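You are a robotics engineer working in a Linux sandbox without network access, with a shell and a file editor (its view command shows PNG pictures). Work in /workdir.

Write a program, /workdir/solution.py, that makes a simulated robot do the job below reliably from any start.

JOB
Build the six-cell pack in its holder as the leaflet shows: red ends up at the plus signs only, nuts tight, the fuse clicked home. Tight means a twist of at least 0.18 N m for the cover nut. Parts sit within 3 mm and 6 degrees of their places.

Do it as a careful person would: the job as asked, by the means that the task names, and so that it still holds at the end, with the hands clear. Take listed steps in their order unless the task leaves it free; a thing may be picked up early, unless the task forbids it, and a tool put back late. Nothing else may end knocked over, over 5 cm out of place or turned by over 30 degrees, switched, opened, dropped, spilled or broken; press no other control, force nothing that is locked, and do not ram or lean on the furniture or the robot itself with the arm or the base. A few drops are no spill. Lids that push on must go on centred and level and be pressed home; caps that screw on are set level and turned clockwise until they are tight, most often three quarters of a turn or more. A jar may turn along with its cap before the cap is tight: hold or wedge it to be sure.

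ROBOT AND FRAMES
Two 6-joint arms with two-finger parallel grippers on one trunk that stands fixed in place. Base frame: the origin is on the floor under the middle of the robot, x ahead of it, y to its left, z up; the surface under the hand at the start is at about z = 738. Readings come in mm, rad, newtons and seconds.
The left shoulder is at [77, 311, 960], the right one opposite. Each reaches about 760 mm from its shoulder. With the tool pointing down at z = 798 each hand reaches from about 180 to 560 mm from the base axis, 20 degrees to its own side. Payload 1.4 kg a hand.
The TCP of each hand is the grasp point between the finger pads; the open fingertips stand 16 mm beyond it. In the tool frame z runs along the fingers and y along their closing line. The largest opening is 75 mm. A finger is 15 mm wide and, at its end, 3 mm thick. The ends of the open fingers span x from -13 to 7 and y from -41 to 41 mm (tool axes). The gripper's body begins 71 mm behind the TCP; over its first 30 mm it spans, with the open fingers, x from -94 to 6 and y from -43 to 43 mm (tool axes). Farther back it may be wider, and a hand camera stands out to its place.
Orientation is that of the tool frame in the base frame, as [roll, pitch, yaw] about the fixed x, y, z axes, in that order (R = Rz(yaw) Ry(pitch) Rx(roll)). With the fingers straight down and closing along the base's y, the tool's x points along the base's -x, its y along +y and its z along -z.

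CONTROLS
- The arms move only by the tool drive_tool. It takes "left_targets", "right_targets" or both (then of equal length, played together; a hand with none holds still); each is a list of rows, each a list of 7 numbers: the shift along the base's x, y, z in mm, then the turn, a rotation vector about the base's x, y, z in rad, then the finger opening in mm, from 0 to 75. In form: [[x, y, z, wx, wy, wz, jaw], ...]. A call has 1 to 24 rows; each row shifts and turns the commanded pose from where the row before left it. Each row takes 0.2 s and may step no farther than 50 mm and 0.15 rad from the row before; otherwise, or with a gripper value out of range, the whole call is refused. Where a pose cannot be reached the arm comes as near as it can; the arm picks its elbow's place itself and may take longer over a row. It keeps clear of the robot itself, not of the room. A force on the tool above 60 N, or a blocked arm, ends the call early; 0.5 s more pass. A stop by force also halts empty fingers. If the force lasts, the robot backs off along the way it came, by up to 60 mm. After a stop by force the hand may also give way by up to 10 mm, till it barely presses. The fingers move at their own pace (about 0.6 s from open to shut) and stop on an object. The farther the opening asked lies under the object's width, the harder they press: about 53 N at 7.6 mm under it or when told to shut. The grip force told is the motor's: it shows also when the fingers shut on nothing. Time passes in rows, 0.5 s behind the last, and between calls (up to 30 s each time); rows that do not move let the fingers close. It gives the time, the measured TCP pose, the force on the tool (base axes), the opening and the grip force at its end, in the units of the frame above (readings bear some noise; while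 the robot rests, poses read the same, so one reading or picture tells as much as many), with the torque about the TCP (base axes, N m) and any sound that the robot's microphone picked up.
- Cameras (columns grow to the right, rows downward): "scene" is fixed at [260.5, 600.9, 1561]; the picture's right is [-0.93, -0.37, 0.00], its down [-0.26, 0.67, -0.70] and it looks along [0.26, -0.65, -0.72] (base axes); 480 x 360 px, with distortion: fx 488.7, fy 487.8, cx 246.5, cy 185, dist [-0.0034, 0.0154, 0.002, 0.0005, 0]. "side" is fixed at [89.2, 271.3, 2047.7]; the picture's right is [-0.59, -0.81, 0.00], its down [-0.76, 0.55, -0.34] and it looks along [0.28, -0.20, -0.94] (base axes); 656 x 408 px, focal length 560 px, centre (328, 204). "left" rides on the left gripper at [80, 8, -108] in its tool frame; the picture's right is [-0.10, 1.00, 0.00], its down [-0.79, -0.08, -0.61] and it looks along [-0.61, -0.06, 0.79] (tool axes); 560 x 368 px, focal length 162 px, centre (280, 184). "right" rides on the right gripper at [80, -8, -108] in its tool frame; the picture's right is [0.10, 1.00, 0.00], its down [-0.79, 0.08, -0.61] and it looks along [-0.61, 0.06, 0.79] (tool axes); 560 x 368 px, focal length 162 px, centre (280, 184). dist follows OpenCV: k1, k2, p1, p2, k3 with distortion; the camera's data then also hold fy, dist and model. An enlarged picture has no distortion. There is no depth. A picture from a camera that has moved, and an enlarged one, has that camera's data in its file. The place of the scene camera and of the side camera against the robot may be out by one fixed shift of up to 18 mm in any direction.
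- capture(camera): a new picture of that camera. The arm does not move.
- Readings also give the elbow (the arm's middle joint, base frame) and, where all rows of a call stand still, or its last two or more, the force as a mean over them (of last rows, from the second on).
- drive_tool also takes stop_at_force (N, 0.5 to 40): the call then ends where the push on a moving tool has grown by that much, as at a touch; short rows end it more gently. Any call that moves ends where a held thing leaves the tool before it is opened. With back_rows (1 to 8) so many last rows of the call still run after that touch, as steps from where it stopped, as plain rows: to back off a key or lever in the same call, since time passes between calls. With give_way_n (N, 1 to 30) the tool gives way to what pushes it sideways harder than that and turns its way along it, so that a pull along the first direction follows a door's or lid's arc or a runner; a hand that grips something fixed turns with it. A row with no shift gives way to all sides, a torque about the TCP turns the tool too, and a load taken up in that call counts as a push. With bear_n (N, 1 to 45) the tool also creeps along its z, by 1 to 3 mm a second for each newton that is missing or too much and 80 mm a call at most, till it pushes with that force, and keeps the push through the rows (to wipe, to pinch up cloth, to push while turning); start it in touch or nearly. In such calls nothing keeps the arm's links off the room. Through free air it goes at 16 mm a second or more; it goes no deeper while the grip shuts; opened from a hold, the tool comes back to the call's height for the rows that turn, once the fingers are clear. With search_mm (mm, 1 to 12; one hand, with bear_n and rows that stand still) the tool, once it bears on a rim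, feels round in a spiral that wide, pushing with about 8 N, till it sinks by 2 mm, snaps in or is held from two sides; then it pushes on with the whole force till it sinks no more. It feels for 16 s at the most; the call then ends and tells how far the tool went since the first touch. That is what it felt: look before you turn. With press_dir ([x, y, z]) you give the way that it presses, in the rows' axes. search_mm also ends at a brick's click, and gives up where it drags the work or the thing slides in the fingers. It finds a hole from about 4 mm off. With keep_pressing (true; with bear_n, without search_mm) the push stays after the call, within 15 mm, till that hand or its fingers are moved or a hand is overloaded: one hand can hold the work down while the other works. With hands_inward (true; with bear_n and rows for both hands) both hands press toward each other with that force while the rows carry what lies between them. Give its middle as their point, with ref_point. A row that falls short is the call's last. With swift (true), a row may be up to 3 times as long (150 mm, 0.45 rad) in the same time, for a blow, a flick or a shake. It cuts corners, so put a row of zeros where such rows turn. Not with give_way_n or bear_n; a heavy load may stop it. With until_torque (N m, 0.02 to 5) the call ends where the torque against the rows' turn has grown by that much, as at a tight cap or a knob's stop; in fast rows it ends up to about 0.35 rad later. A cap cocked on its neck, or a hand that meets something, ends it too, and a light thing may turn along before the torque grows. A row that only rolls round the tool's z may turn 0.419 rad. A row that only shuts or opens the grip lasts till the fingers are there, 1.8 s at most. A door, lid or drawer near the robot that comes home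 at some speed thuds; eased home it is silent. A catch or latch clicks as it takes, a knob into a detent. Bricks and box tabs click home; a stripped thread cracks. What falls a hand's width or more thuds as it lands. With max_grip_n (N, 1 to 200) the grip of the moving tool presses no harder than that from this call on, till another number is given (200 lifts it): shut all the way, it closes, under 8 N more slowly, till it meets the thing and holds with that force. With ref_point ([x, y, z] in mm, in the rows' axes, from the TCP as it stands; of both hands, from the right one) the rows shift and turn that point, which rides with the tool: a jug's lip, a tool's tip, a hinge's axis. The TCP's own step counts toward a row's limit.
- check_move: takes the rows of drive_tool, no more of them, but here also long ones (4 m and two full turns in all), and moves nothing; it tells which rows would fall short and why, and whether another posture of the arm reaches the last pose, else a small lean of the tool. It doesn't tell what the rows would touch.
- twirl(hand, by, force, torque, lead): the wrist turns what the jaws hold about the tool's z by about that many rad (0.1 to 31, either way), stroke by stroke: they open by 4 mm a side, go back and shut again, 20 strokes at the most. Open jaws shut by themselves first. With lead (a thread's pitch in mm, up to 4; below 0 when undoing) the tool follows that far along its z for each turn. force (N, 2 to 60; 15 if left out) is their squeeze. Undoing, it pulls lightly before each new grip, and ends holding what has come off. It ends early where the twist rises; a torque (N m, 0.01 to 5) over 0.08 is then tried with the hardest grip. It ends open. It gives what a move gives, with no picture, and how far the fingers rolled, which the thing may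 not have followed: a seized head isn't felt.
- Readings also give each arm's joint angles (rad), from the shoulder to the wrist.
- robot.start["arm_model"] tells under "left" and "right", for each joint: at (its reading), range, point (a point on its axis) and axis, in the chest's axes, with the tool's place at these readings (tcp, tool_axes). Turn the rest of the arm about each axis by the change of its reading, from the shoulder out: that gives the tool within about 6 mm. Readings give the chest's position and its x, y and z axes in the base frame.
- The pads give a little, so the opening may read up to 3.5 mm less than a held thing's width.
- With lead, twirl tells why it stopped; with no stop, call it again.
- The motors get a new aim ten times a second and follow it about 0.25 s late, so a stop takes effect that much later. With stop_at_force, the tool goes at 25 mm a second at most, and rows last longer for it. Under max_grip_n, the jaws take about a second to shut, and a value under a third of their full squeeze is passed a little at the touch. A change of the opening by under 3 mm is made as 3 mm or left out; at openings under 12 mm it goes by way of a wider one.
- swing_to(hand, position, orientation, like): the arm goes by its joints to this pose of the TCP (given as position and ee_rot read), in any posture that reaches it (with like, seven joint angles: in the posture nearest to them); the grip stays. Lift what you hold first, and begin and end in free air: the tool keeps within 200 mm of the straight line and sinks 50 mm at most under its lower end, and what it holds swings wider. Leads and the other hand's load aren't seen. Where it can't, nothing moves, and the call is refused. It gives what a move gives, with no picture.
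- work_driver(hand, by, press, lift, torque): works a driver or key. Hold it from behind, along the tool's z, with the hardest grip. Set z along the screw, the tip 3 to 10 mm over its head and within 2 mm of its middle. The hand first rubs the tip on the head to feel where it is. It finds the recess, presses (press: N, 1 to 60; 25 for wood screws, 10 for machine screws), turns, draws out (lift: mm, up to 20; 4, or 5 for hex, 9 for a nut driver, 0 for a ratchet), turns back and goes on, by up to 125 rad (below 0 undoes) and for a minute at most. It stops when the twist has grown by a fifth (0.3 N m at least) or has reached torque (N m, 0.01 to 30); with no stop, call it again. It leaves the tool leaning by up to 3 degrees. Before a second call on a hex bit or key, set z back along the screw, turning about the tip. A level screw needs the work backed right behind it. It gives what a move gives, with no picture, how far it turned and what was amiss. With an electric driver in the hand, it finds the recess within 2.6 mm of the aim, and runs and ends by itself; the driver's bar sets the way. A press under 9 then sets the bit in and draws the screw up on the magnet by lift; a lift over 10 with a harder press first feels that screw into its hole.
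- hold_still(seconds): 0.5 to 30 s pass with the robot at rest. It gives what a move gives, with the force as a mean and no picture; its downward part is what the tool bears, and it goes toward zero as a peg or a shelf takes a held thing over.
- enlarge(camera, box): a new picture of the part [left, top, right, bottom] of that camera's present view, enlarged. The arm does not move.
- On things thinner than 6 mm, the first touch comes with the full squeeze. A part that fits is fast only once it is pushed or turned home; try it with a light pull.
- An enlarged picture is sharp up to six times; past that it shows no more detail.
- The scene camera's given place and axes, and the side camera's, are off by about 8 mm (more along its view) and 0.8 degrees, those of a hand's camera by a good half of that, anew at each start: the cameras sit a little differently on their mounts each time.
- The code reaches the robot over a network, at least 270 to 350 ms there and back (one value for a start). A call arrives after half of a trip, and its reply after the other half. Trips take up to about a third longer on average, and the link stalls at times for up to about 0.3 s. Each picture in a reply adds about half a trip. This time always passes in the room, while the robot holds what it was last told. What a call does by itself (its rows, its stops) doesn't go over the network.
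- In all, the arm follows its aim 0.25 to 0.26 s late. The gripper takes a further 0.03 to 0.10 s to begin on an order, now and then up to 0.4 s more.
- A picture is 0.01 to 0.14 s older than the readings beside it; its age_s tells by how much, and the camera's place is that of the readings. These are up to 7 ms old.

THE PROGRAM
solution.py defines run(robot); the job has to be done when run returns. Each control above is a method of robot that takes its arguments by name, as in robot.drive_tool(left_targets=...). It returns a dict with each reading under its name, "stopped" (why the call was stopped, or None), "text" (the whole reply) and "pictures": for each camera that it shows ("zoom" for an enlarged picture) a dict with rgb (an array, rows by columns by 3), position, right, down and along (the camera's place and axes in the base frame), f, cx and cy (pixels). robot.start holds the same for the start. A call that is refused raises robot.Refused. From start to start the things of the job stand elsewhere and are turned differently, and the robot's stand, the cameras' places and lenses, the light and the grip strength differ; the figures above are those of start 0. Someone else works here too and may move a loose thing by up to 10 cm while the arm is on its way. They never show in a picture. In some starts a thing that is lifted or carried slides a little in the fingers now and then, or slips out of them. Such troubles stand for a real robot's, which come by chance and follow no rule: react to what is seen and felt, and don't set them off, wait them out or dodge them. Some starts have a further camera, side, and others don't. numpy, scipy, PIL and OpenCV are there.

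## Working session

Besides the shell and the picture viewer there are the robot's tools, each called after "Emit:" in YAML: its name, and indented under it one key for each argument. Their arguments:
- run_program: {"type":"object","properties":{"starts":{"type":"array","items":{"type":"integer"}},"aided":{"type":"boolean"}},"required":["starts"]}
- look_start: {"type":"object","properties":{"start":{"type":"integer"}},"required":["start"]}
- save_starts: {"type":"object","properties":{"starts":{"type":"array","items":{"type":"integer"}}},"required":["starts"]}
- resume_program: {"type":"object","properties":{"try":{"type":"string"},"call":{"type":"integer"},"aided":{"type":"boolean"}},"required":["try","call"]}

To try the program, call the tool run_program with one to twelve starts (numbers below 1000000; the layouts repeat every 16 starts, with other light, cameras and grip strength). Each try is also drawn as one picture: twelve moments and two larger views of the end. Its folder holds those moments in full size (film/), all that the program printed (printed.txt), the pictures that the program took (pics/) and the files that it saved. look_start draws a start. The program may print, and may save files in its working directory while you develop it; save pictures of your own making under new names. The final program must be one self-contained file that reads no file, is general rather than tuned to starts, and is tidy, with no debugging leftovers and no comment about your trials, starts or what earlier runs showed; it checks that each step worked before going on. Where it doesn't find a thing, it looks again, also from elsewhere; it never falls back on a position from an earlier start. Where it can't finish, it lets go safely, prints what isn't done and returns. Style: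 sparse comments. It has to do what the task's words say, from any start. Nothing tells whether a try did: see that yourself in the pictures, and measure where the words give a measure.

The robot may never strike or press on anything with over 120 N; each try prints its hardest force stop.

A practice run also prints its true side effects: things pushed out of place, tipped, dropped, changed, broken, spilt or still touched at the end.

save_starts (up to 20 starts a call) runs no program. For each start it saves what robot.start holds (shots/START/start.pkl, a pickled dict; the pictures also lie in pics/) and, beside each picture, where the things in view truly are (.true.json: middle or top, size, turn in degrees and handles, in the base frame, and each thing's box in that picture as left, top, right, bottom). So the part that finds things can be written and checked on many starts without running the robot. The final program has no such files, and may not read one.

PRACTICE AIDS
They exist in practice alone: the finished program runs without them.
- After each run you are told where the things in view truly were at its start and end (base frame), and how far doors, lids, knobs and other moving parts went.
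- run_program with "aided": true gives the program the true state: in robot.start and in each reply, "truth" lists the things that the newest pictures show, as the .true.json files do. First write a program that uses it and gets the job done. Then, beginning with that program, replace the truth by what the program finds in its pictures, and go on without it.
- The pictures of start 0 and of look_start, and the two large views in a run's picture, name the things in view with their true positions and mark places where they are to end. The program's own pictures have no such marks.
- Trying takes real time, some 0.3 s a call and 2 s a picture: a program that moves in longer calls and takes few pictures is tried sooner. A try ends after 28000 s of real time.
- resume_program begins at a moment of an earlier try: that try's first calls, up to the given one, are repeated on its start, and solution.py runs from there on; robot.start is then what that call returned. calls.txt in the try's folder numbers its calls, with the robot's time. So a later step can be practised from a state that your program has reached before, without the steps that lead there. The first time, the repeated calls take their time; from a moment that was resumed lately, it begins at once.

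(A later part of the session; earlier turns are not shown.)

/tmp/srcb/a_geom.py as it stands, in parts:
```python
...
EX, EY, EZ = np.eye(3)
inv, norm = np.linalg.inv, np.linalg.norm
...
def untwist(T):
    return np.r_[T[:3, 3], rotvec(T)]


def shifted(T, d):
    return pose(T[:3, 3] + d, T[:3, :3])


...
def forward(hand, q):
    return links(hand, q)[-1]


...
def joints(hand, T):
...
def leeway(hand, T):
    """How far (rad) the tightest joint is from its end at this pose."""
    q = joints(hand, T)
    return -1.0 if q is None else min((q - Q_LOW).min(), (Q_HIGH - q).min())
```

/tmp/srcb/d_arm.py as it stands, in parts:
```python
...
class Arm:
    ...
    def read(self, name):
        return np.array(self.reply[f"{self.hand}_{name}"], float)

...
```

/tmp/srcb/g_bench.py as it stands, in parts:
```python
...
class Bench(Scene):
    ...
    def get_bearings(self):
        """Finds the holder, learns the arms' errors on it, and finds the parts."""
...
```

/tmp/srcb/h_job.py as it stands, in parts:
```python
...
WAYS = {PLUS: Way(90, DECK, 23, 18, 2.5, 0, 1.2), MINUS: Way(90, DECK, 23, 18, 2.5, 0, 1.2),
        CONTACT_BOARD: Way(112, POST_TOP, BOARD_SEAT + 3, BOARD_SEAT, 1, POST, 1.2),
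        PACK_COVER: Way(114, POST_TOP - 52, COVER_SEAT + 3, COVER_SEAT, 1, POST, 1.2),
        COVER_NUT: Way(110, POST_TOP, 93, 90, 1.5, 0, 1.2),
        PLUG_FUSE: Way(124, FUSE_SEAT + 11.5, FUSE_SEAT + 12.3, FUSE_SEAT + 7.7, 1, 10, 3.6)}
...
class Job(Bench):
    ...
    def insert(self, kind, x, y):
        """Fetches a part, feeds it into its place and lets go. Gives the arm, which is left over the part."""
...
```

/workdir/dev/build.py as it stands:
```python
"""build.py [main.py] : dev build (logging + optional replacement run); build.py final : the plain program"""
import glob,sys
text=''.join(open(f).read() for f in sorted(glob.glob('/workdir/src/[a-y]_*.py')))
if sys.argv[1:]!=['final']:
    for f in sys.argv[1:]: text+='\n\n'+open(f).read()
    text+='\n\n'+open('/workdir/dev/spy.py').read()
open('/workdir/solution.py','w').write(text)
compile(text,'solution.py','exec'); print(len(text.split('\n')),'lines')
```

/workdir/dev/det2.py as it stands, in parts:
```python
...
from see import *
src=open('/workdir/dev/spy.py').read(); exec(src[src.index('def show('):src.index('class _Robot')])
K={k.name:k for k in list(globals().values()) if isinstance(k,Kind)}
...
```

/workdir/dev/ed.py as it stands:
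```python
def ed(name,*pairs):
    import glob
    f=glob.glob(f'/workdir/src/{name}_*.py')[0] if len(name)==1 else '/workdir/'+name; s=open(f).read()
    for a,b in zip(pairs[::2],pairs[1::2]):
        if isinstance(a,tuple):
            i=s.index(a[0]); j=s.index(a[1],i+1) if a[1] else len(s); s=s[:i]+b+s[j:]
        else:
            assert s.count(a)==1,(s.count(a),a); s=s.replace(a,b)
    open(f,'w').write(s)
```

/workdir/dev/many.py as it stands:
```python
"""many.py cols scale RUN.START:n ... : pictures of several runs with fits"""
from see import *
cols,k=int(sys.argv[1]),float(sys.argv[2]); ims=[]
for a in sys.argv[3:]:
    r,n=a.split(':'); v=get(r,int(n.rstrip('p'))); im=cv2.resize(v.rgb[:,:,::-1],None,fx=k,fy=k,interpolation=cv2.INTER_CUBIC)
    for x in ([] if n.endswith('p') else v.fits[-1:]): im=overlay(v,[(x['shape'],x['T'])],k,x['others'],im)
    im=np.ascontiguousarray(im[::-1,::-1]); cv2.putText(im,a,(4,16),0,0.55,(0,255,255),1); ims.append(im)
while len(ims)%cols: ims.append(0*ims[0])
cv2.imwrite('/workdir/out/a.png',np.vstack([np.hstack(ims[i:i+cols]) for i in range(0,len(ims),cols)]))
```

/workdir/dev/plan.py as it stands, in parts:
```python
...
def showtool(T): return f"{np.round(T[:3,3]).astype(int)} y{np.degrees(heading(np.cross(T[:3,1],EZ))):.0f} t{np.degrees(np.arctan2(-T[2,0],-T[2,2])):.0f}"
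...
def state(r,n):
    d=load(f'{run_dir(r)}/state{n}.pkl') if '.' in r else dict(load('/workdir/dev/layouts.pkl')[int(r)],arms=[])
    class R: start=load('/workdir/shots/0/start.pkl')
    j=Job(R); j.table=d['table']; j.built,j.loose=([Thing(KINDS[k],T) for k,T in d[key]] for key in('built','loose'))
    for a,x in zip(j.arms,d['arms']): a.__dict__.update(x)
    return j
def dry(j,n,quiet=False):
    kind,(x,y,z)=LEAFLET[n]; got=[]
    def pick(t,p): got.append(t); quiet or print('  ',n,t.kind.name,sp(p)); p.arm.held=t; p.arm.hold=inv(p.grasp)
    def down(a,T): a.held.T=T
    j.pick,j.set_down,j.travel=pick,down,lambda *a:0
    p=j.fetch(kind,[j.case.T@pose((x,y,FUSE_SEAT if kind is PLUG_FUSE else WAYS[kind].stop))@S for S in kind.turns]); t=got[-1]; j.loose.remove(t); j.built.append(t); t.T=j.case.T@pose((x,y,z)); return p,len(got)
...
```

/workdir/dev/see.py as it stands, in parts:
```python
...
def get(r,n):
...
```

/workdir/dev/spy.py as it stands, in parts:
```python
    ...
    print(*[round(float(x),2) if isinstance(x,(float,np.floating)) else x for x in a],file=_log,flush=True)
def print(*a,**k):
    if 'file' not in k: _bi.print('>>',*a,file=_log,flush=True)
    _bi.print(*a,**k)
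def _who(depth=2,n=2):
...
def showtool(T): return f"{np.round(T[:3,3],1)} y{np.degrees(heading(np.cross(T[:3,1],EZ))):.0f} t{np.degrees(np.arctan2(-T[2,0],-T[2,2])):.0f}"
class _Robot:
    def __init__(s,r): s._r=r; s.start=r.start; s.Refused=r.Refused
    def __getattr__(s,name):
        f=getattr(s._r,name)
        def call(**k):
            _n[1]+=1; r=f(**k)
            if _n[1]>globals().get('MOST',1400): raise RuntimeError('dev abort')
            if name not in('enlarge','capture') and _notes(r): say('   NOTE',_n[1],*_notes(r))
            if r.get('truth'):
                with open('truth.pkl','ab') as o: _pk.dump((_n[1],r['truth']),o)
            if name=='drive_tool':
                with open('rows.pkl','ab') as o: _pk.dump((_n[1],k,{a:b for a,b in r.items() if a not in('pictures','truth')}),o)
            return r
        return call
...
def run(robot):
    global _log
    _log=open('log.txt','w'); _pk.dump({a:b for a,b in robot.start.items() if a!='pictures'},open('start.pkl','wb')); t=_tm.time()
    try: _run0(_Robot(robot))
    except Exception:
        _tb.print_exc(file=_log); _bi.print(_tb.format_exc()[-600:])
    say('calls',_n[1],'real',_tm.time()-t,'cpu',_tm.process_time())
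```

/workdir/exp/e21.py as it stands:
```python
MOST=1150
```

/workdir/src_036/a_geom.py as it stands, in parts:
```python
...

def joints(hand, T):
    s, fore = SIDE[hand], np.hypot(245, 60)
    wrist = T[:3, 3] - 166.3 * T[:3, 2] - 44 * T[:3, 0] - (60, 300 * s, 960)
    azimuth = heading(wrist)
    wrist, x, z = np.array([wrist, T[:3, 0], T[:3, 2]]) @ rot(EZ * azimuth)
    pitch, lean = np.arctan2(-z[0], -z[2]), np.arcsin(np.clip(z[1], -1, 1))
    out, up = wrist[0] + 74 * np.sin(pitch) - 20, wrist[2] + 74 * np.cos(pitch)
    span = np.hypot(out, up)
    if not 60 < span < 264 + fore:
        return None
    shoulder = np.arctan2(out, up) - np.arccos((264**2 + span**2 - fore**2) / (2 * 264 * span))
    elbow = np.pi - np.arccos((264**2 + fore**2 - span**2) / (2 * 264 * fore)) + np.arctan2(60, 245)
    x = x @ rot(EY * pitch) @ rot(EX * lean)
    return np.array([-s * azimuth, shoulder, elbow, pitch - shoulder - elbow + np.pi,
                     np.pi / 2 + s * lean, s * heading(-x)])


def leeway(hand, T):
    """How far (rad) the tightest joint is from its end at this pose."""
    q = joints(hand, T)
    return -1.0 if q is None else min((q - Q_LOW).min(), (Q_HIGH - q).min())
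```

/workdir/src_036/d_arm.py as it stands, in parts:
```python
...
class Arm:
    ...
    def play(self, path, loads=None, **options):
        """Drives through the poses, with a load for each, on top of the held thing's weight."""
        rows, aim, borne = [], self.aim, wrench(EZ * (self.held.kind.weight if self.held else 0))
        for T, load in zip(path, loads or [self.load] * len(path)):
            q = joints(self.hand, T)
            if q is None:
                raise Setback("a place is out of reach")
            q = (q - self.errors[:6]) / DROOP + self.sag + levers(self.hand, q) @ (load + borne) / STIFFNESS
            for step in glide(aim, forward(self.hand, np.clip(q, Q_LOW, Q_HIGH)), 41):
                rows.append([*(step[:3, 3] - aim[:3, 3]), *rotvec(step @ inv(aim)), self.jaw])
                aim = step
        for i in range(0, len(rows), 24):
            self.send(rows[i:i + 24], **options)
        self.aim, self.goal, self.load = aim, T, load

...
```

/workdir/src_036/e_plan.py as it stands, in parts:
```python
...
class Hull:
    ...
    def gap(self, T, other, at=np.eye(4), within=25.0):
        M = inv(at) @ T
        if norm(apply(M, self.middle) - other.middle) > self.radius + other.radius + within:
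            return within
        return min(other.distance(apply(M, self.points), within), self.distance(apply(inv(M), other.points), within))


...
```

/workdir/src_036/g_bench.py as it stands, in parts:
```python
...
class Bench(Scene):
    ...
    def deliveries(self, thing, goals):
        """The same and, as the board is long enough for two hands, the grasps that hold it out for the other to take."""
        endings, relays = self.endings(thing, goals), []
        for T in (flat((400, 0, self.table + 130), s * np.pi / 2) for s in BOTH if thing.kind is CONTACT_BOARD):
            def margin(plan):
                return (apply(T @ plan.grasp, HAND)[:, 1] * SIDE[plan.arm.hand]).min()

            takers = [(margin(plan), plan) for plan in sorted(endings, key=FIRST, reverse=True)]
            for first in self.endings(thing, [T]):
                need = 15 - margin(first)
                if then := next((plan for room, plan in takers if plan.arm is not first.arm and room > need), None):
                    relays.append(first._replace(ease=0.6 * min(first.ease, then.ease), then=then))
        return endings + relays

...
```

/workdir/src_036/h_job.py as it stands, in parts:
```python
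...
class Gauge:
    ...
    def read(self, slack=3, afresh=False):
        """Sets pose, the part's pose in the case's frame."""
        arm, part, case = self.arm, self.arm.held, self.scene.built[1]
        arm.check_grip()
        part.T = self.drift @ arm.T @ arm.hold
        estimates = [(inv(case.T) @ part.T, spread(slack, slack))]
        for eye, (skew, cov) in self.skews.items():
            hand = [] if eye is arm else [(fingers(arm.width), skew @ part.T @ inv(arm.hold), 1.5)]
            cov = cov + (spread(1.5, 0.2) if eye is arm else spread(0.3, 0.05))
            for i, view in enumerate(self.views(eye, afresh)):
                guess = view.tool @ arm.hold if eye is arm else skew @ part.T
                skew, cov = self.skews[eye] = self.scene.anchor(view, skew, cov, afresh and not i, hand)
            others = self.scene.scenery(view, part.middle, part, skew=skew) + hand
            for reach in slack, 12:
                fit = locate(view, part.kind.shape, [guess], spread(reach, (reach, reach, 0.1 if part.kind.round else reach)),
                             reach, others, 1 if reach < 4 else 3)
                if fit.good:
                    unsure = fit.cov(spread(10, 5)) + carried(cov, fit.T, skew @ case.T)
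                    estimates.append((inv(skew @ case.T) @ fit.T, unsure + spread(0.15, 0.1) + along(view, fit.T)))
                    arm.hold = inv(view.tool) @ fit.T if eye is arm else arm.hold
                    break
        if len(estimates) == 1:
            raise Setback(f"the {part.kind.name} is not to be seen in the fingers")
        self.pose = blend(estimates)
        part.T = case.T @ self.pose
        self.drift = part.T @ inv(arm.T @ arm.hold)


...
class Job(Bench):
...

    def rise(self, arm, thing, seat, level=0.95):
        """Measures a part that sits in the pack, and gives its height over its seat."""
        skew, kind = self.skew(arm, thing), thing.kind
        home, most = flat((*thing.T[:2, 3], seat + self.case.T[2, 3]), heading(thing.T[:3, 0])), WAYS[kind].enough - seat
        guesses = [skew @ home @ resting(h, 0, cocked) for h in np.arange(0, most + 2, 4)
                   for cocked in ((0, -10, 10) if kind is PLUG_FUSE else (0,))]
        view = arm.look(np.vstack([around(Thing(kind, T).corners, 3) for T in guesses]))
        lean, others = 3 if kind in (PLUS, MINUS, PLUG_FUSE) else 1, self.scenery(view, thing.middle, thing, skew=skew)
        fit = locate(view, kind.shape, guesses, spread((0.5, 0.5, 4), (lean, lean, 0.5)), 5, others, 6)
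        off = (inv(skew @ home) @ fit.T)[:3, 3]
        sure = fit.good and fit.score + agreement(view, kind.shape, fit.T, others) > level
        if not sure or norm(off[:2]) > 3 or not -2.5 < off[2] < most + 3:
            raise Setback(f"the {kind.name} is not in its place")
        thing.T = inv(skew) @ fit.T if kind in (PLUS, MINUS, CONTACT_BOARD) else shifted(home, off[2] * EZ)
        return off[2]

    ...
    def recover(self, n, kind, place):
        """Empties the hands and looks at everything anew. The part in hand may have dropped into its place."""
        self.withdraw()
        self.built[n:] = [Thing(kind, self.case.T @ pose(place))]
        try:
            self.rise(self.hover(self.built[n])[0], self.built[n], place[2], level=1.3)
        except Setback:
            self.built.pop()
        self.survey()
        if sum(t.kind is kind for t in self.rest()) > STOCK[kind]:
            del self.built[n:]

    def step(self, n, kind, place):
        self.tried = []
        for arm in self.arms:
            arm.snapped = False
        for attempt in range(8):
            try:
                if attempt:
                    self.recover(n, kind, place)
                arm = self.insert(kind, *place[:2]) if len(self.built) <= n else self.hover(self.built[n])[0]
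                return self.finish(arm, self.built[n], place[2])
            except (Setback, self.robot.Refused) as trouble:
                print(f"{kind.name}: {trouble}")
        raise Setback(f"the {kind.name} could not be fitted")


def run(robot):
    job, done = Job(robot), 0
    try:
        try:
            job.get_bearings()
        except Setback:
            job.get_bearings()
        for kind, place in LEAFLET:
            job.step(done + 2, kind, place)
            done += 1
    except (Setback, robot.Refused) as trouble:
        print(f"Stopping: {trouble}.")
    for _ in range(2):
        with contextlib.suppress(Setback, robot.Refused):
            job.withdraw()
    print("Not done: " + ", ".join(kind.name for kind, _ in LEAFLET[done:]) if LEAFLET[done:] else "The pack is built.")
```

```bash
cd /workdir && python dev/lg.py 037.55 201 212 | cut -c1-140;  python dev/lg.py 037.72 207 212 | cut -c1-140; python dev/many.py 2 0.9 037.55:205 037.72:211; python dev/lg.py 037.57 393 404 | cut -c1-200 | grep -v GAUGE
```

```text
== 037_start55
#201 l insert n1 [512.4 -155.5 833.1] y-47 t52 miss[1.1 -0.5 0.3] F[1 -1 0] w19.5/55 
#202 l let_go grip 30 F[1 -2 0] w29.6/0
#203 l let_go n4 [512.4 -155.5 878.1] y-47 t52 miss[0.8 0.2 -9.5] F[0 1 -1] w29.6/0 
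 @205 rise MINUS_CELL s0.76 n84 [513.8 -155.4 752.2] [1 0.3 43.6] moved[0.1 -0 0.4]
>> red-down cell: the red-down cell is not in its place
#207 l cross n35 [250 400 950] y10 t-0 miss[4.4 1.5 -3.2] F[1 2 0] w29.6/0 
#208 r cross n21 [514.9 -155.3 872.8] y-2 t10 miss[2.2 -2.6 -9.4] F[-1 0 -1] w29.6/0 
 @210 rise MINUS_CELL s0.89 n131 [512.7 -155.3 749.1] [-1.2 0.1 -91.8] moved[0 -0.3 -0.4]
 RISE red-down cell -0.42
#211 r cross n16 [300 -230 1060] y10 t20 miss[4.2 0.1 -2.3] F[0 1 2] w29.6/0 
#212 r overlook grip 75 F[2 2 2] w74.9/0
== 037_start72
#207 l insert n1 [602.9 -30 838.6] y-43 t51 miss[-2.8 -5.2 3.8] F[-1 0 -1] w19.6/57 
#208 l let_go grip 30 F[-3 0 0] w29.6/0
#209 l let_go n4 [602.9 -30 883.6] y-43 t51 miss[-2.9 -3 -5.1] F[0 0 -2] w29.6/0 
 @211 rise MINUS_CELL s0.75 n77 [604.2 -39.2 760.8] [1.6 0.3 46.8] moved[-0 -0 -0.4]
>> red-down cell: the red-down cell is not in its place
== 037_start57
#394 l cross n29 [372.9 -98.6 960.2] y0 t45 miss[1.8 -2.5 8] F[-3 6 -2] w75.0/0 
 @395 sight_held NUT s1.00 n80 [533.7 -197.1 855.4] [-0.1 0.2 112.9] moved[0 0 -0.1]
 @395 sight_held NUT s1.00 n81 [533.6 -197.1 855.5] [0.1 0.2 112.9] moved[-4.4 -1.9 -1]
#400 r feed n3 [527.1 -198.3 865.5] y23 t19 miss[1 -1 2.9] F[-2 -2 0] w16.8/58 
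 NOTE 403 right hand out of reach, approached as far as the arm can: row 2 (row 2: the arm would meet the other arm; short by 3.0 mm and 0.0 rad)
#403 r feed n2 [526.3 -197.4 859.7] y23 t18 miss[1.8 -1.9 8.9] F[-1 0 0] w16.8/58 
>> nut: the right arm fell short
```

View /workdir/out/a.png

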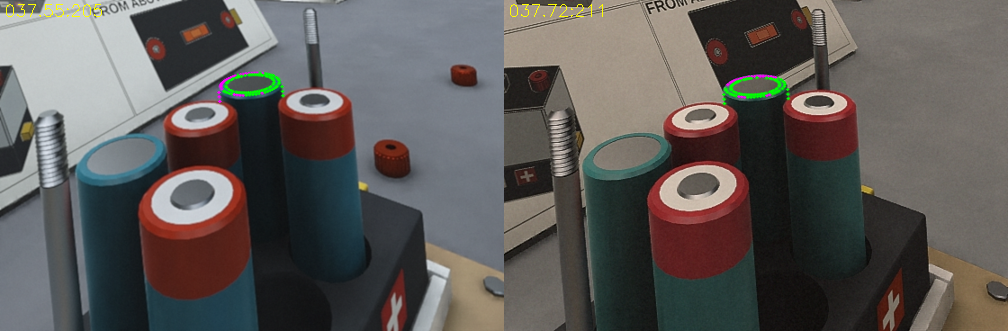

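```bash
cd /workdir && python - <<'EOF'
import sys; sys.path.insert(0,'/workdir/dev')
from ed import ed
ed('a','''def joints(hand, T):
    s, fore''','''def joints(hand, T):
    """The joint angles at a pose or, if it is too far off, as near to it as the elbow allows."""
    s, fore''',
'''    span = np.hypot(out, up)
    if not 60 < span < 264 + fore:
        return None
''','''    span = min(max(np.hypot(out, up), 60), 511)
''',
'''    return -1.0 if q is None else min(''','''    return min(''')
ed('d','''            if q is None:
''','''            if norm((forward(self.hand, q) - T)[:3, 3]) > 25:
''')
ed('g','''        endings, relays = self.endings(thing, goals), []
''','''        way, relays = WAYS[thing.kind], []
        endings = [plan for plan in self.endings(thing, goals)
                   if leeway(plan.arm.hand, shifted(plan.goal @ plan.grasp, EZ * (way.clear - way.stop))) > 0]
''')
ed('h','''            for reach in slack, 12:
''','''            for reach in 3 if eye is arm else slack, 12:
''',
'level=0.95','level=0.8',
'''            except (Setback, self.robot.Refused) as trouble:
                print(f"{kind.name}: {trouble}")''','''            except Exception as trouble:
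                print(f"{kind.name}: {trouble}")''',
'''        except Setback:
            job.get_bearings()''','''        except Exception:
            job.get_bearings()''',
'''    except (Setback, robot.Refused) as trouble:
        print(f"Stopping''','''    except Exception as trouble:
        print(f"Stopping''',
'contextlib.suppress(Setback, robot.Refused)','contextlib.suppress(Exception)')
s=open('dev/spy.py').read()
s=s.replace("raise RuntimeError('dev abort')","raise _Abort('dev abort')").replace("class _Robot:","class _Abort(BaseException): pass\nclass _Robot:").replace("    except Exception:\n        _tb.print_exc","    except (Exception,_Abort):\n        _tb.print_exc")
s=s.replace("def print(*a,**k):\n","def print(*a,**k):\n    if _sys.exception() and not isinstance(_sys.exception(),Setback): _tb.print_exc(file=_log)\n")
open('dev/spy.py','w').write(s)
EOF
grep -n "joints(" src/*.py | grep -i none; cat dev/allplan.py; cat dev/plan.py
```

```text
from plan import *
for s in sys.argv[1:]:
    j=state(s,0); out=''; t=time.time()
    for n in range(11):
        try: p,k=dry(j,n,True); out+=f" {p.arm.hand[0]}{p.ease:.1f}/{showtool(p.goal@p.grasp).split('t')[1]}{'*'*(k-1)}"
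        except Setback as e: out+=f' FAIL{n}'; break
    print(s,out,f'{time.time()-t:.0f}s',flush=True)
"""plan.py RUN.START step... : dry run of the planner on a saved state"""
from see import *
KINDS={k.name:k for k in list(globals().values()) if isinstance(k,Kind)}
def showtool(T): return f"{np.round(T[:3,3]).astype(int)} y{np.degrees(heading(np.cross(T[:3,1],EZ))):.0f} t{np.degrees(np.arctan2(-T[2,0],-T[2,2])):.0f}"
def sp(p): return p and f"{p.arm.hand} {p.ease:.2f} w{p.width}{' RELAY'*bool(p.then)} sw{np.degrees(p.swivel):.0f} x{apply(p.grasp,PINCH)[0]:.0f} {showtool(p.start@p.grasp)} -> {showtool(p.goal@p.grasp)}"
def state(r,n):
    d=load(f'{run_dir(r)}/state{n}.pkl') if '.' in r else dict(load('/workdir/dev/layouts.pkl')[int(r)],arms=[])
    class R: start=load('/workdir/shots/0/start.pkl')
    j=Job(R); j.table=d['table']; j.built,j.loose=([Thing(KINDS[k],T) for k,T in d[key]] for key in('built','loose'))
    for a,x in zip(j.arms,d['arms']): a.__dict__.update(x)
    return j
def dry(j,n,quiet=False):
    kind,(x,y,z)=LEAFLET[n]; got=[]
    def pick(t,p): got.append(t); quiet or print('  ',n,t.kind.name,sp(p)); p.arm.held=t; p.arm.hold=inv(p.grasp)
    def down(a,T): a.held.T=T
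    j.pick,j.set_down,j.travel=pick,down,lambda *a:0
    p=j.fetch(kind,[j.case.T@pose((x,y,FUSE_SEAT if kind is PLUG_FUSE else WAYS[kind].stop))@S for S in kind.turns]); t=got[-1]; j.loose.remove(t); j.built.append(t); t.T=j.case.T@pose((x,y,z)); return p,len(got)
if __name__=='__main__':
    for n in map(int,sys.argv[2:]): t=time.time(); dry(state(sys.argv[1],n),n); print(f'{time.time()-t:.1f}s')
```

```bash
cd /workdir && (SRC=src_036 timeout 560 python dev/allplan.py $(seq 0 15) > out/p0.txt 2>&1 & timeout 560 python dev/allplan.py $(seq 0 15) > out/p1.txt 2>&1; wait); diff <(sed 's/ [0-9]*s$//' out/p0.txt) <(sed 's/ [0-9]*s$//' out/p1.txt); wc -l out/p1.txt; python dev/plan.py 037.50 7
```

```text
22 out/p1.txt
   7 cover right 1.07 w32.7 sw0 x0 [ 615 -265  808] y-8 t30 -> [497  23 848] y-6 t30
1.0s
```

```bash
cd /workdir && cut -c1-150 out/p1.txt; cat > /tmp/t.py <<'EOF'
import sys; sys.path.insert(0,'/workdir/dev')
from plan import *
j=state('037.50',7); p,_=dry(j,7)
for h in (0,50,83,95): print(h, joints('right',shifted(p.goal@p.grasp,EZ*h)), leeway('right',shifted(p.goal@p.grasp,EZ*h)))
v=get('037.50',309); hold=inv(v.tool)@v.fits[0]['T']; print(untwist(hold@p.grasp)*(1,1,1,57,57,57))
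T=shifted(p.goal,EZ*83.3)@inv(hold); print(showtool(T), joints('right',T), (forward('right',joints('right',T))-T)[:3,3])
EOF
python /tmp/t.py
```

```text
0  r2.2/30 r1.9/40 l1.9/50 r1.3/50 l1.3/50 l1.3/45 r1.7/30* r1.5/35 r1.8/30 r1.8/35 r1.5/75 13s
1  l2.1/35 r1.9/50 l1.9/50 l1.3/45 l1.3/50 l1.3/45 l1.6/40* l1.6/40* l1.8/40 r1.4/45 r1.6/70 14s
2  l2.2/30 r2.0/40 l1.9/65* l1.3/25 l1.3/50 l1.3/45 r1.7/35 r1.2/60 r1.8/30 r1.8/40 l1.6/70 15s
3  l2.2/30 l1.9/30 l2.0/40 l1.3/45 l1.3/50 l1.3/45 l1.7/40 r1.4/50 l1.8/30 l1.8/40 l1.6/65* 14s
4  l2.2/25 l2.0/-5 l1.9/65* l1.3/45 l1.3/50 l1.3/45 l1.8/25* l1.2/40 r1.8/40 l1.6/40 l1.3/80 21s
5  l2.2/30 r1.9/50 l1.9/40 l1.3/45 l1.3/50 l1.3/45 l1.7/40* r1.9/40 l1.8/40 r1.8/40 l1.6/65* 17s
6  l2.2/25 r1.9/55 l2.0/35 l1.3/25 l1.3/50 l1.3/45 l1.1/-10 r1.3/55 r1.7/40 l1.4/45 l1.6/65* 14s
7  r2.1/40 l1.7/60 l1.9/50 r1.3/50 l1.4/50 l1.3/45 r1.8/15 r2.1/15 r1.9/10 r1.8/30 r1.6/75 11s
8  r2.1/45 l1.8/50 l1.9/50 l1.3/45 l1.3/50 l1.3/45 l0.8/70** r1.2/60 r1.8/35 r1.3/45 r1.6/65* 19s
9  r2.2/25 r2.0/35 l1.9/55 r1.3/50 r1.3/55 l1.3/55 r1.8/25 r2.1/35* r1.8/25 r1.8/40 r1.5/75 15s
10  l2.2/25 r1.9/50 l2.0/40 l1.3/45 l1.3/50 l1.3/45 l1.7/35* l2.0/40* r1.8/40 r1.4/45 l1.6/65* 25s
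11  r2.2/25 l1.8/50 l1.6/55 r1.3/50 l1.4/50 l1.3/45 r1.7/20 r0.9/30 r1.9/20 r1.9/25 r1.6/65* 19s
12  r2.2/30 r1.9/40 l1.9/50 l1.3/45 l1.3/50 l1.3/45 l1.3/40 r2.0/35 r1.8/30 r1.8/30 r1.5/75 9s
13  l2.2/25 l1.9/20 l2.0/35 l1.3/45 l1.3/50 l1.3/45 l1.8/25* l1.0/45 l1.8/35 r1.6/40 l1.6/65* 26s
14  l2.1/35 r1.9/50 l1.9/50 l1.3/45 l1.3/50 l1.3/45 l1.5/40* l1.0/55 l1.8/35 r1.4/45 r1.6/65* 16s
Traceback (most recent call last):
  File "/workdir/dev/allplan.py", line 3, in <module>
    j=state(s,0); out=''; t=time.time()
  File "/workdir/dev/plan.py", line 7, in state
    d=load(f'{run_dir(r)}/state{n}.pkl') if '.' in r else dict(load('/workdir/dev/layouts.pkl')[int(r)],arms=[])
                                                               ~~~~~~~~~~~~~~~~~~~~~~~~~~~~~~~~^^^^^^^^
KeyError: 15
   7 cover right 1.07 w32.7 sw0 x0 [ 615 -265  808] y-8 t30 -> [497  23 848] y-6 t30
0 [0.7  0.94 1.   0.82 1.94 0.73] 0.44534415419712015
50 [0.7  0.93 0.82 1.01 1.94 0.73] 0.2654960898762362
83 [0.7  0.97 0.61 1.18 1.94 0.73] 0.058999029857661034
95 [0.7  0.99 0.53 1.24 1.94 0.73] -0.024553212789215406
[ 2.   -2.01  0.65 -1.26 -1.26 -0.57]
[499  25 933] y-7 t29 [0.7  1.02 0.53 1.25 1.94 0.76] [-4.77 -3.98 -2.75]
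```

```bash
cd /workdir && sed -i 's/EZ \* (way.clear - way.stop))) > 0\]/EZ * (way.clear - way.stop))) > 0.08]/' src/g_bench.py && (timeout 560 python dev/allplan.py $(seq 0 7) > out/p2.txt 2>&1 & timeout 560 python dev/allplan.py $(seq 8 14) > out/p3.txt 2>&1; wait); diff <(head -15 out/p1.txt | sed 's/ [0-9]*s$//') <(cat out/p2.txt out/p3.txt| sed 's/ [0-9]*s$//'); python dev/plan.py 037.50 7; python dev/allplan.py 036.47
```

```text
7c7
< 6  l2.2/25 r1.9/55 l2.0/35 l1.3/25 l1.3/50 l1.3/45 l1.1/-10 r1.3/55 r1.7/40 l1.4/45 l1.6/65*
---
> 6  l2.2/25 r1.9/55 l2.0/35 l1.3/25 l1.3/50 l1.3/45 l1.1/-10 r1.1/60 r1.7/40 l1.4/45 l1.6/65*
   7 cover right 1.06 w32.7 sw0 x0 [ 613 -265  805] y-8 t60 -> [495  23 844] y-6 t60
1.1s
036.47  r2.1/35 r1.9/50 l1.9/50 l1.3/45 l1.3/50 l1.3/45 l1.1/45 r1.5/45 r1.8/40 r1.7/40 r1.1/70 9s
```

```bash
cd /workdir && python dev/build.py exp/e21.py; cp -r src src_038
```

```text
1839 lines
```

Emit:
run_program:
  starts: [54,59,62,63,65,66,69,70,74,77,79,82]
  aided: true

```text
start 54: the program ran to its end; ended at 1565 s after 872 calls; force stops 0; side effects: none; picture: runs/038_start54/film.png
truly, at the start (base frame, mm): 
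truly, at the end (base frame, mm): 
contact board: the contact board is not as it was seen
fuse: stopped in row 1 (left hand): the held thing left the tool; the commanded pose is now the measured one
fuse: the left arm fell short
The pack is built.

start 59: the program ran to its end; ended at 1230 s after 668 calls; force stops 0; side effects: none; picture: runs/038_start59/film.png
truly, at the start (base frame, mm): round cell middle [300.0, 87.0, 770.0], turned -2.0 degrees; round cell middle [516.0, 109.0, 776.0], turned 180.0 degrees; round cell middle [534.0, 211.0, 770.0], turned 4.0 degrees; round cell middle [588.0, 109.0, 776.0], turned 180.0 degrees; round cell middle [632.0, -38.0, 770.0], turned 175.0 degrees; round cell middle [624.0, 108.0, 776.0], turned 180.0 degrees; contact board middle [362.0, -155.0, 739.0], turned -56.0 degrees; pack cover middle [618.0, -136.0, 768.0], turned -96.0 degrees; cover nut middle [418.0, -256.0, 741.0], turned 55.0 degrees; cover nut middle [455.0, -352.0, 741.0], turned 65.0 degrees; plug-in fuse middle [541.0, 39.0, 739.0], turned 0.0 degrees; cell case middle [509.0, -101.0, 792.0], turned -93.0 degrees; fuse block middle [436.0, 32.0, 744.0], turned -93.0 degrees; video antenna middle [501.0, 724.0, 778.0], turned -93.0 degrees; cell block middle [534.0, 109.0, 748.0], turned 0.0 degrees
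truly, at the end (base frame, mm): round cell middle [523.0, -97.0, 783.0], turned -37.0 degrees; round cell middle [523.0, -72.0, 783.0], turned 147.0 degrees; round cell middle [499.0, -71.0, 783.0], turned 31.0 degrees; round cell middle [521.0, -121.0, 783.0], turned 165.0 degrees; round cell middle [496.0, -120.0, 783.0], turned 143.0 degrees; round cell middle [498.0, -95.0, 783.0], turned 163.0 degrees; contact board middle [510.0, -96.0, 822.0], turned -93.0 degrees; pack cover middle [511.0, -96.0, 807.0], turned -93.0 degrees; cover nut middle [513.0, -50.0, 834.0], turned 72.0 degrees; cover nut middle [508.0, -142.0, 834.0], turned 84.0 degrees; plug-in fuse middle [511.0, -96.0, 846.0], turned 87.0 degrees; video antenna middle [501.0, 724.0, 778.0], turned -93.0 degrees; cell case middle [510.0, -101.0, 792.0], turned -93.0 degrees; cell block middle [528.0, 110.0, 748.0], turned 0.0 degrees
The pack is built.

start 62: the program ran to its end; ended at 1481 s after 787 calls; force stops 0; side effects: none; picture: runs/038_start62/film.png
truly, at the start (base frame, mm): round cell middle [331.0, 293.0, 778.0], turned 117.0 degrees; round cell middle [538.0, 255.0, 784.0], turned -175.0 degrees; round cell middle [381.0, 253.0, 778.0], turned -29.0 degrees; round cell middle [609.0, 261.0, 784.0], turned -175.0 degrees; round cell middle [536.0, 322.0, 778.0], turned -127.0 degrees; round cell middle [645.0, 264.0, 784.0], turned -175.0 degrees; contact board middle [355.0, 135.0, 747.0], turned -143.0 degrees; pack cover middle [670.0, 145.0, 776.0], turned -68.0 degrees; cover nut middle [471.0, -22.0, 749.0], turned 40.0 degrees; cover nut middle [587.0, -203.0, 749.0], turned -144.0 degrees; plug-in fuse middle [387.0, 179.0, 756.0], turned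 91.0 degrees; fuse block middle [479.0, 157.0, 752.0], turned -86.0 degrees; cell block middle [556.0, 257.0, 756.0], turned 5.0 degrees; cell case middle [569.0, 34.0, 800.0], turned -86.0 degrees
truly, at the end (base frame, mm): round cell middle [558.0, 13.0, 791.0], turned 92.0 degrees; round cell middle [579.0, 64.0, 791.0], turned 155.0 degrees; round cell middle [555.0, 62.0, 791.0], turned -33.0 degrees; round cell middle [583.0, 16.0, 791.0], turned 153.0 degrees; round cell middle [581.0, 40.0, 791.0], turned -150.0 degrees; round cell middle [556.0, 38.0, 791.0], turned 154.0 degrees; contact board middle [569.0, 38.0, 830.0], turned -85.0 degrees; pack cover middle [569.0, 38.0, 815.0], turned -85.0 degrees; cover nut middle [572.0, -8.0, 843.0], turned -8.0 degrees; cover nut middle [565.0, 84.0, 843.0], turned -157.0 degrees; plug-in fuse middle [568.0, 39.0, 854.0], turned 94.0 degrees; cell block middle [552.0, 258.0, 756.0], turned 4.0 degrees; fuse block middle [479.0, 157.0, 752.0], turned -86.0 degrees
fuse: the fuse is not as it was seen
The pack is built.

start 63: the program ran to its end; ended at 1283 s after 718 calls; force stops 0; side effects: none; picture: runs/038_start63/film.png
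truly, at the start (base frame, mm): round cell middle [321.0, 119.0, 770.0], turned 12.0 degrees; round cell middle [514.0, 182.0, 776.0], turned -178.0 degrees; round cell middle [323.0, 211.0, 770.0], turned 146.0 degrees; round cell middle [586.0, 185.0, 776.0], turned -178.0 degrees; round cell middle [597.0, 92.0, 770.0], turned -57.0 degrees; round cell middle [622.0, 187.0, 776.0], turned -178.0 degrees; contact board middle [363.0, -25.0, 739.0], turned 36.0 degrees; pack cover middle [489.0, -319.0, 768.0], turned 85.0 degrees; cover nut middle [512.0, -129.0, 741.0], turned -54.0 degrees; cover nut middle [613.0, -232.0, 741.0], turned -35.0 degrees; plug-in fuse middle [369.0, 115.0, 739.0], turned -97.0 degrees; fuse block middle [465.0, 99.0, 744.0], turned -90.0 degrees; cell block middle [532.0, 183.0, 748.0], turned 2.0 degrees; cell case middle [544.0, -31.0, 791.0], turned -90.0 degrees
truly, at the end (base frame, mm): round cell middle [556.0, -27.0, 783.0], turned -18.0 degrees; round cell middle [556.0, -51.0, 783.0], turned 147.0 degrees; round cell middle [532.0, -2.0, 783.0], turned 126.0 degrees; round cell middle [557.0, -2.0, 783.0], turned 146.0 degrees; round cell middle [532.0, -51.0, 783.0], turned -86.0 degrees; round cell middle [531.0, -26.0, 783.0], turned 149.0 degrees; contact board middle [545.0, -26.0, 821.0], turned -90.0 degrees; pack cover middle [544.0, -26.0, 807.0], turned 90.0 degrees; cover nut middle [544.0, 20.0, 834.0], turned -92.0 degrees; cover nut middle [544.0, -72.0, 834.0], turned 10.0 degrees; plug-in fuse middle [544.0, -26.0, 846.0], turned 90.0 degrees; cell block middle [532.0, 183.0, 748.0], turned 2.0 degrees; fuse block middle [465.0, 99.0, 744.0], turned -90.0 degrees
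The pack is built.

start 65: the program ran to its end; ended at 1430 s after 811 calls; force stops 0; side effects: none; picture: runs/038_start65/film.png
truly, at the start (base frame, mm): round cell middle [343.0, 159.0, 780.0], turned -117.0 degrees; round cell middle [495.0, 290.0, 786.0], turned -171.0 degrees; round cell middle [385.0, 183.0, 780.0], turned -81.0 degrees; round cell middle [566.0, 301.0, 786.0], turned -171.0 degrees; round cell middle [683.0, 177.0, 780.0], turned 89.0 degrees; round cell middle [602.0, 307.0, 786.0], turned -171.0 degrees; contact board middle [457.0, -188.0, 749.0], turned 116.0 degrees; pack cover middle [660.0, 14.0, 778.0], turned 104.0 degrees; cover nut middle [482.0, -67.0, 751.0], turned -143.0 degrees; cover nut middle [550.0, -72.0, 751.0], turned 95.0 degrees; plug-in fuse middle [354.0, 63.0, 749.0], turned 25.0 degrees; cell block middle [513.0, 293.0, 758.0], turned 9.0 degrees; fuse block middle [470.0, 172.0, 754.0], turned -85.0 degrees
truly, at the end (base frame, mm): round cell middle [572.0, 57.0, 793.0], turned -111.0 degrees; round cell middle [570.0, 81.0, 793.0], turned 156.0 degrees; round cell middle [546.0, 79.0, 793.0], turned -119.0 degrees; round cell middle [575.0, 32.0, 793.0], turned 156.0 degrees; round cell middle [551.0, 30.0, 793.0], turned 82.0 degrees; round cell middle [548.0, 54.0, 793.0], turned 121.0 degrees; contact board middle [560.0, 55.0, 832.0], turned -85.0 degrees; pack cover middle [561.0, 55.0, 817.0], turned 96.0 degrees; cover nut middle [565.0, 9.0, 845.0], turned 128.0 degrees; cover nut middle [556.0, 101.0, 845.0], turned 69.0 degrees; plug-in fuse middle [561.0, 56.0, 856.0], turned 98.0 degrees; cell block middle [511.0, 294.0, 758.0], turned 10.0 degrees; fuse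 block middle [470.0, 172.0, 754.0], turned -85.0 degrees
red-down cell: stopped in row 5 (left hand): the held thing left the tool; the commanded pose is now the measured one
The pack is built.

start 66: the program ran to its end; ended at 1270 s after 693 calls; force stops 1, the hardest at 60 N; side effects: none; picture: runs/038_start66/film.png
truly, at the start (base frame, mm): round cell middle [364.0, 250.0, 768.0], turned 103.0 degrees; round cell middle [475.0, 244.0, 774.0], turned 169.0 degrees; round cell middle [285.0, 232.0, 768.0], turned -142.0 degrees; round cell middle [546.0, 230.0, 774.0], turned 169.0 degrees; round cell middle [368.0, 343.0, 768.0], turned 79.0 degrees; round cell middle [581.0, 223.0, 774.0], turned 169.0 degrees; contact board middle [383.0, -232.0, 737.0], turned 105.0 degrees; pack cover middle [623.0, -262.0, 767.0], turned -98.0 degrees; cover nut middle [318.0, 36.0, 739.0], turned 7.0 degrees; cover nut middle [467.0, -119.0, 739.0], turned -180.0 degrees; plug-in fuse middle [259.0, 89.0, 738.0], turned 13.0 degrees; fuse block middle [440.0, 158.0, 742.0], turned -96.0 degrees; cell case middle [506.0, 21.0, 790.0], turned -96.0 degrees; cell block middle [493.0, 241.0, 746.0], turned -11.0 degrees
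truly, at the end (base frame, mm): round cell middle [519.0, 24.0, 781.0], turned 81.0 degrees; round cell middle [516.0, -1.0, 781.0], turned 130.0 degrees; round cell middle [497.0, 51.0, 781.0], turned -117.0 degrees; round cell middle [522.0, 48.0, 781.0], turned 128.0 degrees; round cell middle [492.0, 2.0, 781.0], turned 18.0 degrees; round cell middle [495.0, 26.0, 781.0], turned 130.0 degrees; contact board middle [507.0, 24.0, 820.0], turned -96.0 degrees; pack cover middle [506.0, 25.0, 806.0], turned -96.0 degrees; cover nut middle [501.0, -21.0, 833.0], turned -43.0 degrees; cover nut middle [511.0, 70.0, 833.0], turned -175.0 degrees; plug-in fuse middle [506.0, 25.0, 844.0], turned 83.0 degrees; cell block middle [490.0, 241.0, 746.0], turned -11.0 degrees; fuse block middle [440.0, 158.0, 742.0], turned -96.0 degrees
The pack is built.

start 69: the program ran to its end; ended at 1362 s after 746 calls; force stops 0; side effects: none; picture: runs/038_start69/film.png
truly, at the start (base frame, mm): 
truly, at the end (base frame, mm): 
The pack is built.

start 70: the program ran to its end; ended at 1485 s after 838 calls; force stops 0; side effects: none; picture: runs/038_start70/film.png
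truly, at the start (base frame, mm): 
truly, at the end (base frame, mm): 
red-down cell: stopped in row 5 (left hand): the held thing left the tool; the commanded pose is now the measured one
The pack is built.

start 74: the program ran to its end; ended at 1411 s after 760 calls; force stops 0; side effects: none; picture: runs/038_start74/film.png
truly, at the start (base frame, mm): round cell middle [385.0, 91.0, 780.0], turned 112.0 degrees; round cell middle [505.0, 286.0, 786.0], turned 178.0 degrees; round cell middle [319.0, 215.0, 780.0], turned 152.0 degrees; round cell middle [577.0, 284.0, 786.0], turned 178.0 degrees; round cell middle [609.0, 188.0, 780.0], turned -144.0 degrees; round cell middle [613.0, 283.0, 786.0], turned 178.0 degrees; contact board middle [669.0, -171.0, 749.0], turned -114.0 degrees; pack cover middle [656.0, 15.0, 779.0], turned 102.0 degrees; cover nut middle [478.0, -148.0, 751.0], turned 77.0 degrees; cover nut middle [547.0, -250.0, 751.0], turned -80.0 degrees; plug-in fuse middle [445.0, 76.0, 754.0], turned 143.0 degrees; cell block middle [523.0, 286.0, 758.0], turned -2.0 degrees; fuse block middle [440.0, 198.0, 754.0], turned -92.0 degrees
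truly, at the end (base frame, mm): round cell middle [529.0, 71.0, 793.0], turned 114.0 degrees; round cell middle [528.0, 47.0, 793.0], turned 135.0 degrees; round cell middle [505.0, 96.0, 793.0], turned 136.0 degrees; round cell middle [530.0, 96.0, 793.0], turned 132.0 degrees; round cell middle [504.0, 48.0, 793.0], turned 143.0 degrees; round cell middle [505.0, 72.0, 793.0], turned -135.0 degrees; contact board middle [517.0, 71.0, 832.0], turned -91.0 degrees; pack cover middle [517.0, 72.0, 818.0], turned 89.0 degrees; cover nut middle [516.0, 25.0, 845.0], turned 117.0 degrees; cover nut middle [518.0, 117.0, 845.0], turned -81.0 degrees; plug-in fuse middle [517.0, 72.0, 856.0], turned 90.0 degrees; fuse block middle [440.0, 198.0, 754.0], turned -92.0 degrees; cell block middle [520.0, 286.0, 758.0], turned -1.0 degrees
truly, parts that move: flasher power switch turns from -7 (shut) to 7 (open) degrees: -7 at the start, -7 to -7 on the way, -7 at the end
The pack is built.

start 77: the program ran to its end; ended at 1360 s after 719 calls; force stops 0; side effects: none; picture: runs/038_start77/film.png
truly, at the start (base frame, mm): round cell middle [388.0, 366.0, 771.0], turned 166.0 degrees; round cell middle [457.0, 349.0, 771.0], turned 166.0 degrees; round cell middle [331.0, 167.0, 765.0], turned -85.0 degrees; round cell middle [527.0, 331.0, 771.0], turned 166.0 degrees; round cell middle [539.0, 232.0, 765.0], turned 9.0 degrees; round cell middle [562.0, 323.0, 771.0], turned 166.0 degrees; contact board middle [469.0, -233.0, 734.0], turned 30.0 degrees; pack cover middle [631.0, 66.0, 764.0], turned 117.0 degrees; cover nut middle [479.0, -97.0, 736.0], turned 63.0 degrees; cover nut middle [610.0, -145.0, 736.0], turned -160.0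 degrees; plug-in fuse middle [451.0, 86.0, 741.0], turned 50.0 degrees; cell case middle [515.0, 78.0, 787.0], turned -85.0 degrees; fuse block middle [424.0, 200.0, 739.0], turned -85.0 degrees; cell block middle [475.0, 344.0, 743.0], turned -14.0 degrees
truly, at the end (base frame, mm): round cell middle [501.0, 106.0, 778.0], turned -163.0 degrees; round cell middle [529.0, 60.0, 778.0], turned 126.0 degrees; round cell middle [527.0, 84.0, 778.0], turned -79.0 degrees; round cell middle [525.0, 109.0, 778.0], turned 129.0 degrees; round cell middle [506.0, 58.0, 778.0], turned -61.0 degrees; round cell middle [503.0, 82.0, 778.0], turned 126.0 degrees; contact board middle [516.0, 83.0, 817.0], turned -84.0 degrees; pack cover middle [516.0, 83.0, 803.0], turned 96.0 degrees; cover nut middle [520.0, 37.0, 830.0], turned 9.0 degrees; cover nut middle [511.0, 129.0, 830.0], turned -168.0 degrees; plug-in fuse middle [516.0, 82.0, 841.0], turned 95.0 degrees; cell block middle [473.0, 345.0, 743.0], turned -14.0 degrees; fuse block middle [424.0, 200.0, 739.0], turned -85.0 degrees
The pack is built.

start 79: the program ran to its end; ended at 1415 s after 776 calls; force stops 0; side effects: none; picture: runs/038_start79/film.png
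truly, at the start (base frame, mm): round cell middle [321.0, 119.0, 770.0], turned 12.0 degrees; round cell middle [514.0, 182.0, 776.0], turned -178.0 degrees; round cell middle [323.0, 211.0, 770.0], turned 146.0 degrees; round cell middle [586.0, 185.0, 776.0], turned -178.0 degrees; round cell middle [597.0, 92.0, 770.0], turned -57.0 degrees; round cell middle [622.0, 186.0, 776.0], turned -178.0 degrees; contact board middle [363.0, -25.0, 739.0], turned 36.0 degrees; pack cover middle [489.0, -319.0, 768.0], turned 85.0 degrees; cover nut middle [512.0, -129.0, 741.0], turned -54.0 degrees; cover nut middle [613.0, -232.0, 741.0], turned -35.0 degrees; plug-in fuse middle [369.0, 115.0, 739.0], turned -97.0 degrees; fuse block middle [465.0, 99.0, 744.0], turned -90.0 degrees; cell block middle [532.0, 183.0, 748.0], turned 2.0 degrees; cell case middle [544.0, -31.0, 791.0], turned -90.0 degrees
truly, at the end (base frame, mm): round cell middle [556.0, -26.0, 783.0], turned -11.0 degrees; round cell middle [556.0, -50.0, 783.0], turned 147.0 degrees; round cell middle [531.0, -1.0, 783.0], turned 132.0 degrees; round cell middle [556.0, -1.0, 783.0], turned 149.0 degrees; round cell middle [532.0, -51.0, 783.0], turned -86.0 degrees; round cell middle [532.0, -26.0, 783.0], turned 147.0 degrees; contact board middle [544.0, -26.0, 821.0], turned -90.0 degrees; pack cover middle [544.0, -25.0, 807.0], turned 90.0 degrees; cover nut middle [544.0, 20.0, 834.0], turned -66.0 degrees; cover nut middle [543.0, -72.0, 834.0], turned 5.0 degrees; plug-in fuse middle [544.0, -25.0, 845.0], turned 91.0 degrees; cell block middle [531.0, 183.0, 748.0], turned 2.0 degrees; fuse block middle [465.0, 99.0, 744.0], turned -90.0 degrees
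cover: the cover is not as it was seen
The pack is built.

start 82: the program ran to its end; ended at 1352 s after 771 calls; force stops 0; side effects: none; picture: runs/038_start82/film.png
truly, at the start (base frame, mm): round cell middle [329.0, 263.0, 744.0], turned 70.0 degrees; round cell middle [475.0, 244.0, 774.0], turned 169.0 degrees; round cell middle [285.0, 232.0, 768.0], turned -142.0 degrees; round cell middle [546.0, 230.0, 774.0], turned 169.0 degrees; round cell middle [368.0, 343.0, 768.0], turned 79.0 degrees; round cell middle [581.0, 223.0, 774.0], turned 169.0 degrees; contact board middle [383.0, -232.0, 737.0], turned 105.0 degrees; pack cover middle [623.0, -262.0, 767.0], turned -98.0 degrees; cover nut middle [318.0, 36.0, 739.0], turned 7.0 degrees; cover nut middle [467.0, -119.0, 739.0], turned -180.0 degrees; plug-in fuse middle [259.0, 89.0, 738.0], turned 13.0 degrees; fuse block middle [440.0, 158.0, 742.0], turned -96.0 degrees; cell case middle [506.0, 21.0, 790.0], turned -96.0 degrees; cell block middle [493.0, 241.0, 746.0], turned -11.0 degrees
truly, at the end (base frame, mm): round cell middle [491.0, 2.0, 781.0], turned -84.0 degrees; round cell middle [516.0, -1.0, 781.0], turned 128.0 degrees; round cell middle [497.0, 51.0, 781.0], turned -131.0 degrees; round cell middle [521.0, 48.0, 781.0], turned 128.0 degrees; round cell middle [518.0, 23.0, 781.0], turned 47.0 degrees; round cell middle [494.0, 26.0, 781.0], turned 128.0 degrees; contact board middle [507.0, 25.0, 820.0], turned -96.0 degrees; pack cover middle [507.0, 25.0, 806.0], turned -96.0 degrees; cover nut middle [501.0, -21.0, 833.0], turned -51.0 degrees; cover nut middle [512.0, 70.0, 833.0], turned 173.0 degrees; plug-in fuse middle [507.0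, 25.0, 844.0], turned 84.0 degrees; cell block middle [491.0, 241.0, 746.0], turned -11.0 degrees; fuse block middle [440.0, 158.0, 742.0], turned -96.0 degrees
The pack is built.
```

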